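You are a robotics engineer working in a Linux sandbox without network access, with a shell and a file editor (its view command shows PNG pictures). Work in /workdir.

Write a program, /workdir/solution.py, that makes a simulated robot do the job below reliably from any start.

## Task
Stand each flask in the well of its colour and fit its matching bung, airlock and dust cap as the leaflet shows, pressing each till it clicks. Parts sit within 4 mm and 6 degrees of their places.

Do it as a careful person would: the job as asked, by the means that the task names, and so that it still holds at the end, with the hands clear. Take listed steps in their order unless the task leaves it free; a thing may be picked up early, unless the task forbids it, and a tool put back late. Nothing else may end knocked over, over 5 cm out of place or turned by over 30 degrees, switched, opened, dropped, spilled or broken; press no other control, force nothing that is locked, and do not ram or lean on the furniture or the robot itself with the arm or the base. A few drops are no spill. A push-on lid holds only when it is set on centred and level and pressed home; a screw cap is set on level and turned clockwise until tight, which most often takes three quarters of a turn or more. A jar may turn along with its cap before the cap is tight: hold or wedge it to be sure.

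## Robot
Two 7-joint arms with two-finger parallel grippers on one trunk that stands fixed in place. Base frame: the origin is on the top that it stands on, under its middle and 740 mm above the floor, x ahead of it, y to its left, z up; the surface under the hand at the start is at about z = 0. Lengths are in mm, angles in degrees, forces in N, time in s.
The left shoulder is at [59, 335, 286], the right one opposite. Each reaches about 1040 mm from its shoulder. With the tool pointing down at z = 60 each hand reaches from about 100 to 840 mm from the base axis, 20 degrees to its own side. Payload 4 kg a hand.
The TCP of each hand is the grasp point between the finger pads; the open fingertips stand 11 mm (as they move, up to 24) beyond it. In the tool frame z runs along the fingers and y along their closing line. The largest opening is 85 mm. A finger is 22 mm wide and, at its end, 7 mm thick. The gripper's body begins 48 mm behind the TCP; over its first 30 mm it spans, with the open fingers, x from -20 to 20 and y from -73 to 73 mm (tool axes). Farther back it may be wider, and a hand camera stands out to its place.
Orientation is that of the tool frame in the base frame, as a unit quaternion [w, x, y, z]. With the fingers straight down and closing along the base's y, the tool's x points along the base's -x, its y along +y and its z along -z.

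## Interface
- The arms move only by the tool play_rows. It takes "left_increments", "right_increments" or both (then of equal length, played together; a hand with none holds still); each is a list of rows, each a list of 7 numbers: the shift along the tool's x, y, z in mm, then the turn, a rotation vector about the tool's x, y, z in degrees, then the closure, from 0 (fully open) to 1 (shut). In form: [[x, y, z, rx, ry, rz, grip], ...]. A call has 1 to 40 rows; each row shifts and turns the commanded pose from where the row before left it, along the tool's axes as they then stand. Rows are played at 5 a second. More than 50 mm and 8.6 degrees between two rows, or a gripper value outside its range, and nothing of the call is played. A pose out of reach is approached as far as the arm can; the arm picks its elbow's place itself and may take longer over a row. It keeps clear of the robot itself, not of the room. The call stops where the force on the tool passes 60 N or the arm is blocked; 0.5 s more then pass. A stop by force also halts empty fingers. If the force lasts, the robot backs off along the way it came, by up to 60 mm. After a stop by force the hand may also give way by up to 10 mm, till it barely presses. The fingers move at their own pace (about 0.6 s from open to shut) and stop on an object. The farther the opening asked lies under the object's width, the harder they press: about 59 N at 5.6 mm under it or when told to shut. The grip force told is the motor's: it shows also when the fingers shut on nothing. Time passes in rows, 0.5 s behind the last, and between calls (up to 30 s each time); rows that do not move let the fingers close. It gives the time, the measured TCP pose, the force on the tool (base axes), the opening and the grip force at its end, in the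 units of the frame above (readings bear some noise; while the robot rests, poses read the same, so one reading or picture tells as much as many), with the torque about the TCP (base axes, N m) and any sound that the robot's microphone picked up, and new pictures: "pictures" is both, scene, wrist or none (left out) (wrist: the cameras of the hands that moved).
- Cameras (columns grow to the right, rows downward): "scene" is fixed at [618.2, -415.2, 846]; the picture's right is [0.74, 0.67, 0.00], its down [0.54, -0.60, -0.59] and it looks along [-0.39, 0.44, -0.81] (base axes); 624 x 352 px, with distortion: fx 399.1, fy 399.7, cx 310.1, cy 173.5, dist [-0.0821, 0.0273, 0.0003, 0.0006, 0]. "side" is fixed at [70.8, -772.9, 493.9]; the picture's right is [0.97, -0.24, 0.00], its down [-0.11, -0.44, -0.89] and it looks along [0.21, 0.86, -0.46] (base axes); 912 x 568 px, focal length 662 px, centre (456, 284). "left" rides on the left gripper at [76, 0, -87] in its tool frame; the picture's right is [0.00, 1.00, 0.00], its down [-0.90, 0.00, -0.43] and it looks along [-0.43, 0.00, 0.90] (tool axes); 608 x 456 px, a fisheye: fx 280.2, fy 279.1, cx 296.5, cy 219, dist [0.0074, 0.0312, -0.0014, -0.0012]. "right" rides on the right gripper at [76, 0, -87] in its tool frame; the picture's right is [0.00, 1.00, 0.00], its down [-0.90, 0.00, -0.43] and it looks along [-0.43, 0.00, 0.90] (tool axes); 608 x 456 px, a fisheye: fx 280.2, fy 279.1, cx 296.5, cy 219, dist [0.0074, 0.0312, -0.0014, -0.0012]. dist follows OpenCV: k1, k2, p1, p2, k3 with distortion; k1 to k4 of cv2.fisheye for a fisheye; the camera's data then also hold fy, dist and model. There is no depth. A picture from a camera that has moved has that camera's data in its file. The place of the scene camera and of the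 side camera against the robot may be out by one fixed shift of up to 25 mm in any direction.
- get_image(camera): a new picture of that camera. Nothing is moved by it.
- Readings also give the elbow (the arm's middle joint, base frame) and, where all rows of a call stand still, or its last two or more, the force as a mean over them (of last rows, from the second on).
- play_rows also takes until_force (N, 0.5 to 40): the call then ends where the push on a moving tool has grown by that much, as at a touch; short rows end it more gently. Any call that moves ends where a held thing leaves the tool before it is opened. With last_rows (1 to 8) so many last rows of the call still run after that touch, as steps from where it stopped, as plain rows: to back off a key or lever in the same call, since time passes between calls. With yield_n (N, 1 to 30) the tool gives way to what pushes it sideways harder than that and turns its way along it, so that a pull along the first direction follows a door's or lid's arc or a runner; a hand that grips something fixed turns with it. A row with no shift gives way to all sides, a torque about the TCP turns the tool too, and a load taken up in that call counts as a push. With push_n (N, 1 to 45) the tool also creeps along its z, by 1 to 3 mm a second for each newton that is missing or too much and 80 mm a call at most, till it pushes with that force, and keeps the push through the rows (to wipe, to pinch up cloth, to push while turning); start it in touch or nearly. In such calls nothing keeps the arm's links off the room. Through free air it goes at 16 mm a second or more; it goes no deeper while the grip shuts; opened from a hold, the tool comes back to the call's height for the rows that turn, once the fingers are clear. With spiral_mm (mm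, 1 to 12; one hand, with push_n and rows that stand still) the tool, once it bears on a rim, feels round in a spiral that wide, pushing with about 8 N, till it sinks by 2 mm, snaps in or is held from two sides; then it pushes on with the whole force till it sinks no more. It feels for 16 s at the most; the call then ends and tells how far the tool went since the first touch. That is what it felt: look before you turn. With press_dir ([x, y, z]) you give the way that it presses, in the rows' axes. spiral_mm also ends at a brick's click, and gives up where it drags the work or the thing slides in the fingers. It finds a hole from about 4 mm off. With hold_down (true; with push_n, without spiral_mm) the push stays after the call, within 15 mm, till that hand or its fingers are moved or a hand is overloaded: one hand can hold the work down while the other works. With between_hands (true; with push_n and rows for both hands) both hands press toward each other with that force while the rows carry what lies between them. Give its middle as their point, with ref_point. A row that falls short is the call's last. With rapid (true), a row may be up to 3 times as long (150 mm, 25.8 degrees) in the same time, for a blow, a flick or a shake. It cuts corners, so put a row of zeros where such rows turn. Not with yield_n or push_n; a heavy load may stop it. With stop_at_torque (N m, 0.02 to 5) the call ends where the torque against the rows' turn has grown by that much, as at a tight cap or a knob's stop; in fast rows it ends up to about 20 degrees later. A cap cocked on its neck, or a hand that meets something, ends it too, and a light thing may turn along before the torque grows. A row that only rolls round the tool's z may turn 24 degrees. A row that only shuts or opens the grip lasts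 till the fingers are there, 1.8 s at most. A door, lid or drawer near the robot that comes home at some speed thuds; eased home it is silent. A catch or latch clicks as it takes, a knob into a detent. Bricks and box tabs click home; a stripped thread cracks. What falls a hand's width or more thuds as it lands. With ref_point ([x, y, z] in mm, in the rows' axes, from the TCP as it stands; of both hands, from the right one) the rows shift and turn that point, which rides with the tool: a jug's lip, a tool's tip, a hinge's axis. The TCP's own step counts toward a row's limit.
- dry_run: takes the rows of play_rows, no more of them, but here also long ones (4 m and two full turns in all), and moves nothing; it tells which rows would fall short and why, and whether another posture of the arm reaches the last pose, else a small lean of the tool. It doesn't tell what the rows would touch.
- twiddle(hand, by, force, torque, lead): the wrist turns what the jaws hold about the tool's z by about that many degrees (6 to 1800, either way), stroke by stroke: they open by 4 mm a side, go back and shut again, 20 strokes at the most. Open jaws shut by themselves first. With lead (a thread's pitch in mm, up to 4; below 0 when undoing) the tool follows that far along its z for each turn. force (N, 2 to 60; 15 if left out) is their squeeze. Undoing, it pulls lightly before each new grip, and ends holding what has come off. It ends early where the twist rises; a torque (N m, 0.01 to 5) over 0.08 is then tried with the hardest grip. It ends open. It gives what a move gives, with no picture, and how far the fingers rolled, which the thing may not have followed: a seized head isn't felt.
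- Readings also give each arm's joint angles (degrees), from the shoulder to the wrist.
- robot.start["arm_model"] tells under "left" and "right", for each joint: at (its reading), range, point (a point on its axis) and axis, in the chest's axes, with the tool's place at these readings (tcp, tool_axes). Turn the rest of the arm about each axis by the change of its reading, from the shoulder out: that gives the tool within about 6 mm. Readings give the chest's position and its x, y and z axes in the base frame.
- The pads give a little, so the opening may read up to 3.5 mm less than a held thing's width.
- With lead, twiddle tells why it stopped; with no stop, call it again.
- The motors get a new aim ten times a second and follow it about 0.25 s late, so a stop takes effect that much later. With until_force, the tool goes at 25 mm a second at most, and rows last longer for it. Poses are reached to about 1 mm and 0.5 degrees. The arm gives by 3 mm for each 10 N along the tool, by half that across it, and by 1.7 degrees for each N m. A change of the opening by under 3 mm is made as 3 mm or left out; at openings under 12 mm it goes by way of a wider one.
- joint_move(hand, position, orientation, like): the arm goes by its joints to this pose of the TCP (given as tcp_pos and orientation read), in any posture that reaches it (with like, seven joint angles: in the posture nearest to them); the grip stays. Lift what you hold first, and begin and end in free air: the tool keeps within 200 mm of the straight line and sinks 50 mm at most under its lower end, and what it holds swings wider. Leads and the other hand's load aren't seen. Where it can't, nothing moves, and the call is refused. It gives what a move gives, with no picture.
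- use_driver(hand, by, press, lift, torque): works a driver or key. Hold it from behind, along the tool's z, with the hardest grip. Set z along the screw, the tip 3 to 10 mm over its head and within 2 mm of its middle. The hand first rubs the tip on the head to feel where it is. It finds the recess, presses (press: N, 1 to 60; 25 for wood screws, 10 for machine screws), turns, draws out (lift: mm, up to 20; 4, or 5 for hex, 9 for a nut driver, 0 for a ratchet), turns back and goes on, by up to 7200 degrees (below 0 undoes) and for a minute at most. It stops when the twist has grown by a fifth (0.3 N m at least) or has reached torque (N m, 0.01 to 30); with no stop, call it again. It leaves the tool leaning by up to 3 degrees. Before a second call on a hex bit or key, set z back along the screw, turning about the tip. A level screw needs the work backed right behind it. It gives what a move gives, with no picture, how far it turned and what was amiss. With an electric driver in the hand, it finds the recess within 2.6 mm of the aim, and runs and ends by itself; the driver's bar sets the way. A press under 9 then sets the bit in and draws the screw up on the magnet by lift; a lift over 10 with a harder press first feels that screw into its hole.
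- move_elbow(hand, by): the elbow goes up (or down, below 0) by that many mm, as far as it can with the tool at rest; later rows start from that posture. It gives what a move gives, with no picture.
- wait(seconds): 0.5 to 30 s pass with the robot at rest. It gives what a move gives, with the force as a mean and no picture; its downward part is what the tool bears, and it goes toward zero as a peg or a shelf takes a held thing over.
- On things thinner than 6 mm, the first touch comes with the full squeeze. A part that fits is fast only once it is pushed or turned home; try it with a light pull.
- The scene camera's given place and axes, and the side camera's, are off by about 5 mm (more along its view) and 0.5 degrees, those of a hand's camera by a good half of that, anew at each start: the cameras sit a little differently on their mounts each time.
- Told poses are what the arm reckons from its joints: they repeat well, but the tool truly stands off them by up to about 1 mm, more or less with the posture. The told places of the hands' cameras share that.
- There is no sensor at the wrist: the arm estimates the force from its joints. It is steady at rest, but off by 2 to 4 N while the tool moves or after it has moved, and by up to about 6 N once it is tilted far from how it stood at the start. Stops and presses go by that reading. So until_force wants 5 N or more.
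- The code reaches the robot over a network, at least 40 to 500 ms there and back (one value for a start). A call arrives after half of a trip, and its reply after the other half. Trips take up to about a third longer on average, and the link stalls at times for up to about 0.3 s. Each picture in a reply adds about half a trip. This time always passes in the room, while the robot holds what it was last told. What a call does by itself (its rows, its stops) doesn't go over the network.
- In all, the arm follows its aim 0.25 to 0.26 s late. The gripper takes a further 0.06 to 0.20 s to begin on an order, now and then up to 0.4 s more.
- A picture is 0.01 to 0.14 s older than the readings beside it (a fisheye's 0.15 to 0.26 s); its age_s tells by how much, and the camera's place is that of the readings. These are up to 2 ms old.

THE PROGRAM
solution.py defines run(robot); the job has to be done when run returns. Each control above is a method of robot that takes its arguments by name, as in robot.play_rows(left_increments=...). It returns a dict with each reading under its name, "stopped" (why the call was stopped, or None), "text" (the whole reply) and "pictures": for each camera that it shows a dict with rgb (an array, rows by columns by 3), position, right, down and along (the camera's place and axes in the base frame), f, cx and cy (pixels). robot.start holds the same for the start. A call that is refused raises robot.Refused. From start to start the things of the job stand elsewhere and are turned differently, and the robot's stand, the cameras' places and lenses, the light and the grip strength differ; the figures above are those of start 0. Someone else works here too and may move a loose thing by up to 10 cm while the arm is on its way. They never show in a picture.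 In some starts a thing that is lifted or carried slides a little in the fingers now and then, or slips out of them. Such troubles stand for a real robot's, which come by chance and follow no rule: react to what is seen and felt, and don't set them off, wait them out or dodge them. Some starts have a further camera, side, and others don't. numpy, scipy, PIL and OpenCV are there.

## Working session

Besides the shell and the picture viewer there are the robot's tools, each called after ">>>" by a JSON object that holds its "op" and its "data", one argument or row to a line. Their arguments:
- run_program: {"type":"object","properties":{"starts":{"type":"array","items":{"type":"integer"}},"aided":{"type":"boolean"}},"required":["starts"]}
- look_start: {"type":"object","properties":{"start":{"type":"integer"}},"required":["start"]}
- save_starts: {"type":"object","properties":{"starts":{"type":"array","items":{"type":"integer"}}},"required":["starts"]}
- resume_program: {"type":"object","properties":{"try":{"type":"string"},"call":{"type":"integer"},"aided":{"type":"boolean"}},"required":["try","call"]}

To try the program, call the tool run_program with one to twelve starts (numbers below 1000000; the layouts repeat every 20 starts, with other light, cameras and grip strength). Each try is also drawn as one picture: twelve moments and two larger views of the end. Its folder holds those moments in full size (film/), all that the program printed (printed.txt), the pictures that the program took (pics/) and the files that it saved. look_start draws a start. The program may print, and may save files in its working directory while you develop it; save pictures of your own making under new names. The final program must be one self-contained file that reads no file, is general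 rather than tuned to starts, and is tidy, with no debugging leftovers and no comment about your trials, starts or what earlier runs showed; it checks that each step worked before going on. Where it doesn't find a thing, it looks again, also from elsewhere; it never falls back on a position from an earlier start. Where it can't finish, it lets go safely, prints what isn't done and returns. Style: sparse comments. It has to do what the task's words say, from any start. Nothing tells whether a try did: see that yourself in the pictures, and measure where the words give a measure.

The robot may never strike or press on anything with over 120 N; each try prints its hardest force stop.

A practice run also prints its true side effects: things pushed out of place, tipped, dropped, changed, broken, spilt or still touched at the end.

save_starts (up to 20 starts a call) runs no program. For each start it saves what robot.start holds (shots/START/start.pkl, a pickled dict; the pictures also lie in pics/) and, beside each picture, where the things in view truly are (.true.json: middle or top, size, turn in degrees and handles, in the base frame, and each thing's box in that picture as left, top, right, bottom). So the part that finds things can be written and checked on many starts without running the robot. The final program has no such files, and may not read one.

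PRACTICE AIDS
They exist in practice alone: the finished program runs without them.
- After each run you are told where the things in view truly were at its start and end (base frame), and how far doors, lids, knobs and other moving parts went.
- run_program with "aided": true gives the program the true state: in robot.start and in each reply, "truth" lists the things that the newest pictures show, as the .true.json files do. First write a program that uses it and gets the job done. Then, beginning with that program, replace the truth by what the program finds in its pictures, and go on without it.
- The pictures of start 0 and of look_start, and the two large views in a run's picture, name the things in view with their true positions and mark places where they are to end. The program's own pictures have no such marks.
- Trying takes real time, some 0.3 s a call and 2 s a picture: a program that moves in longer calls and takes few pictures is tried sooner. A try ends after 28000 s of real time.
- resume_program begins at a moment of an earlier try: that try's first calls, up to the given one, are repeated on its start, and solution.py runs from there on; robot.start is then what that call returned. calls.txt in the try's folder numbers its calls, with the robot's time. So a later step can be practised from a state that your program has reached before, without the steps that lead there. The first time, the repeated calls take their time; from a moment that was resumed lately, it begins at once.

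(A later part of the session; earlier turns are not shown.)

View /workdir/b.png

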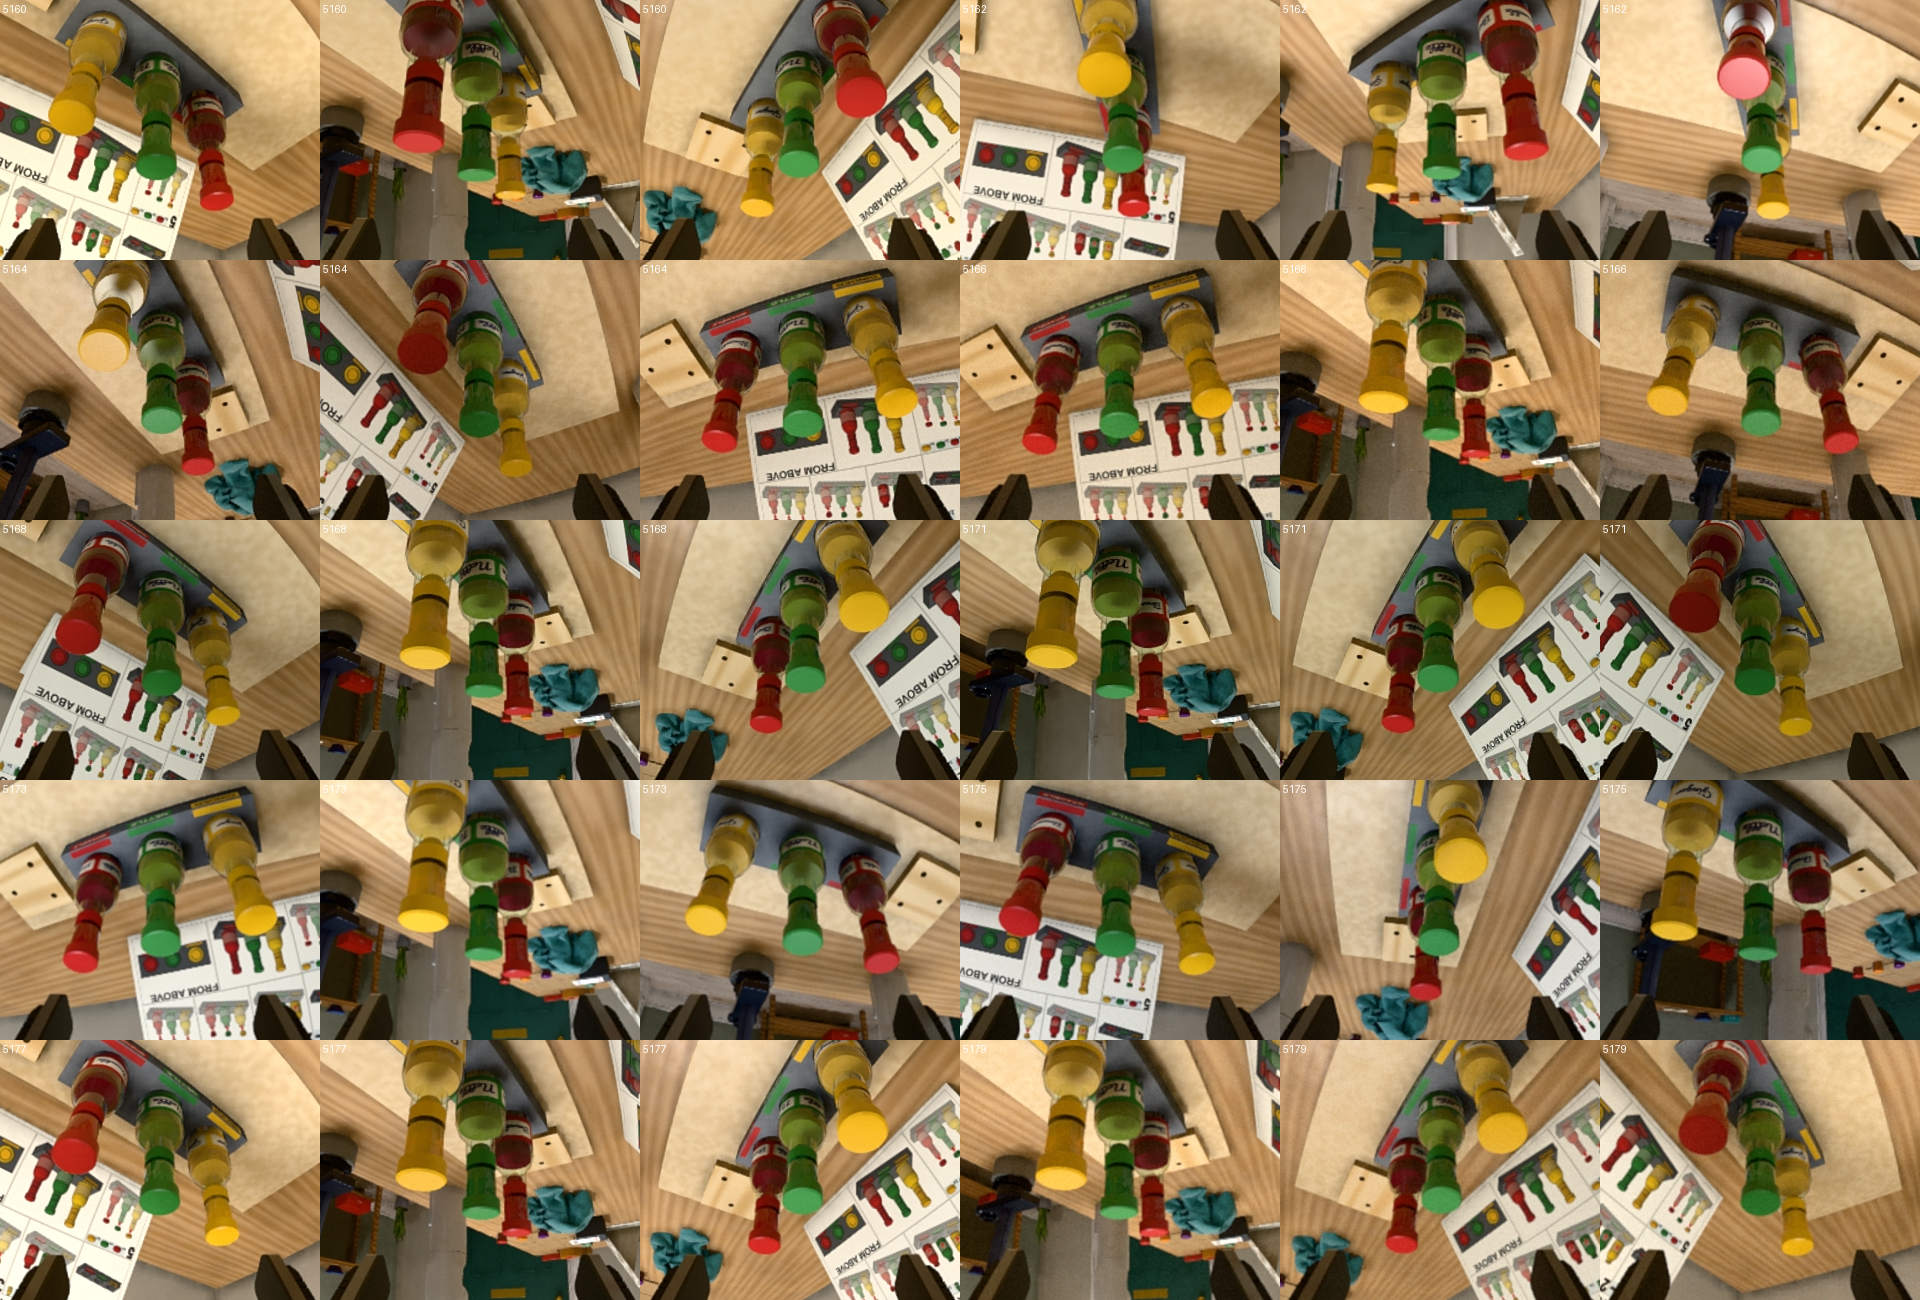

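View /workdir/a.png

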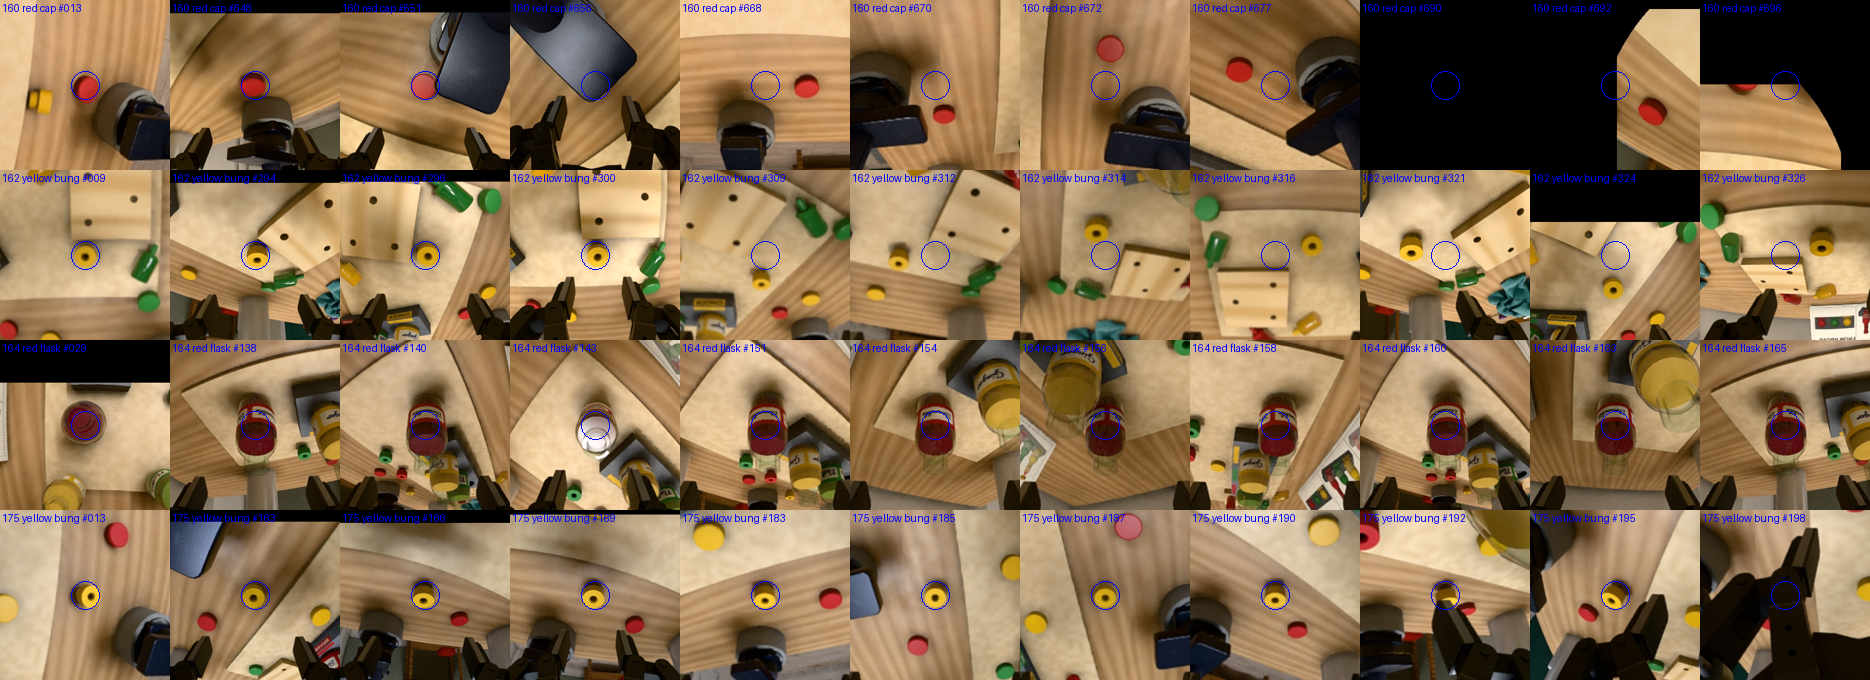

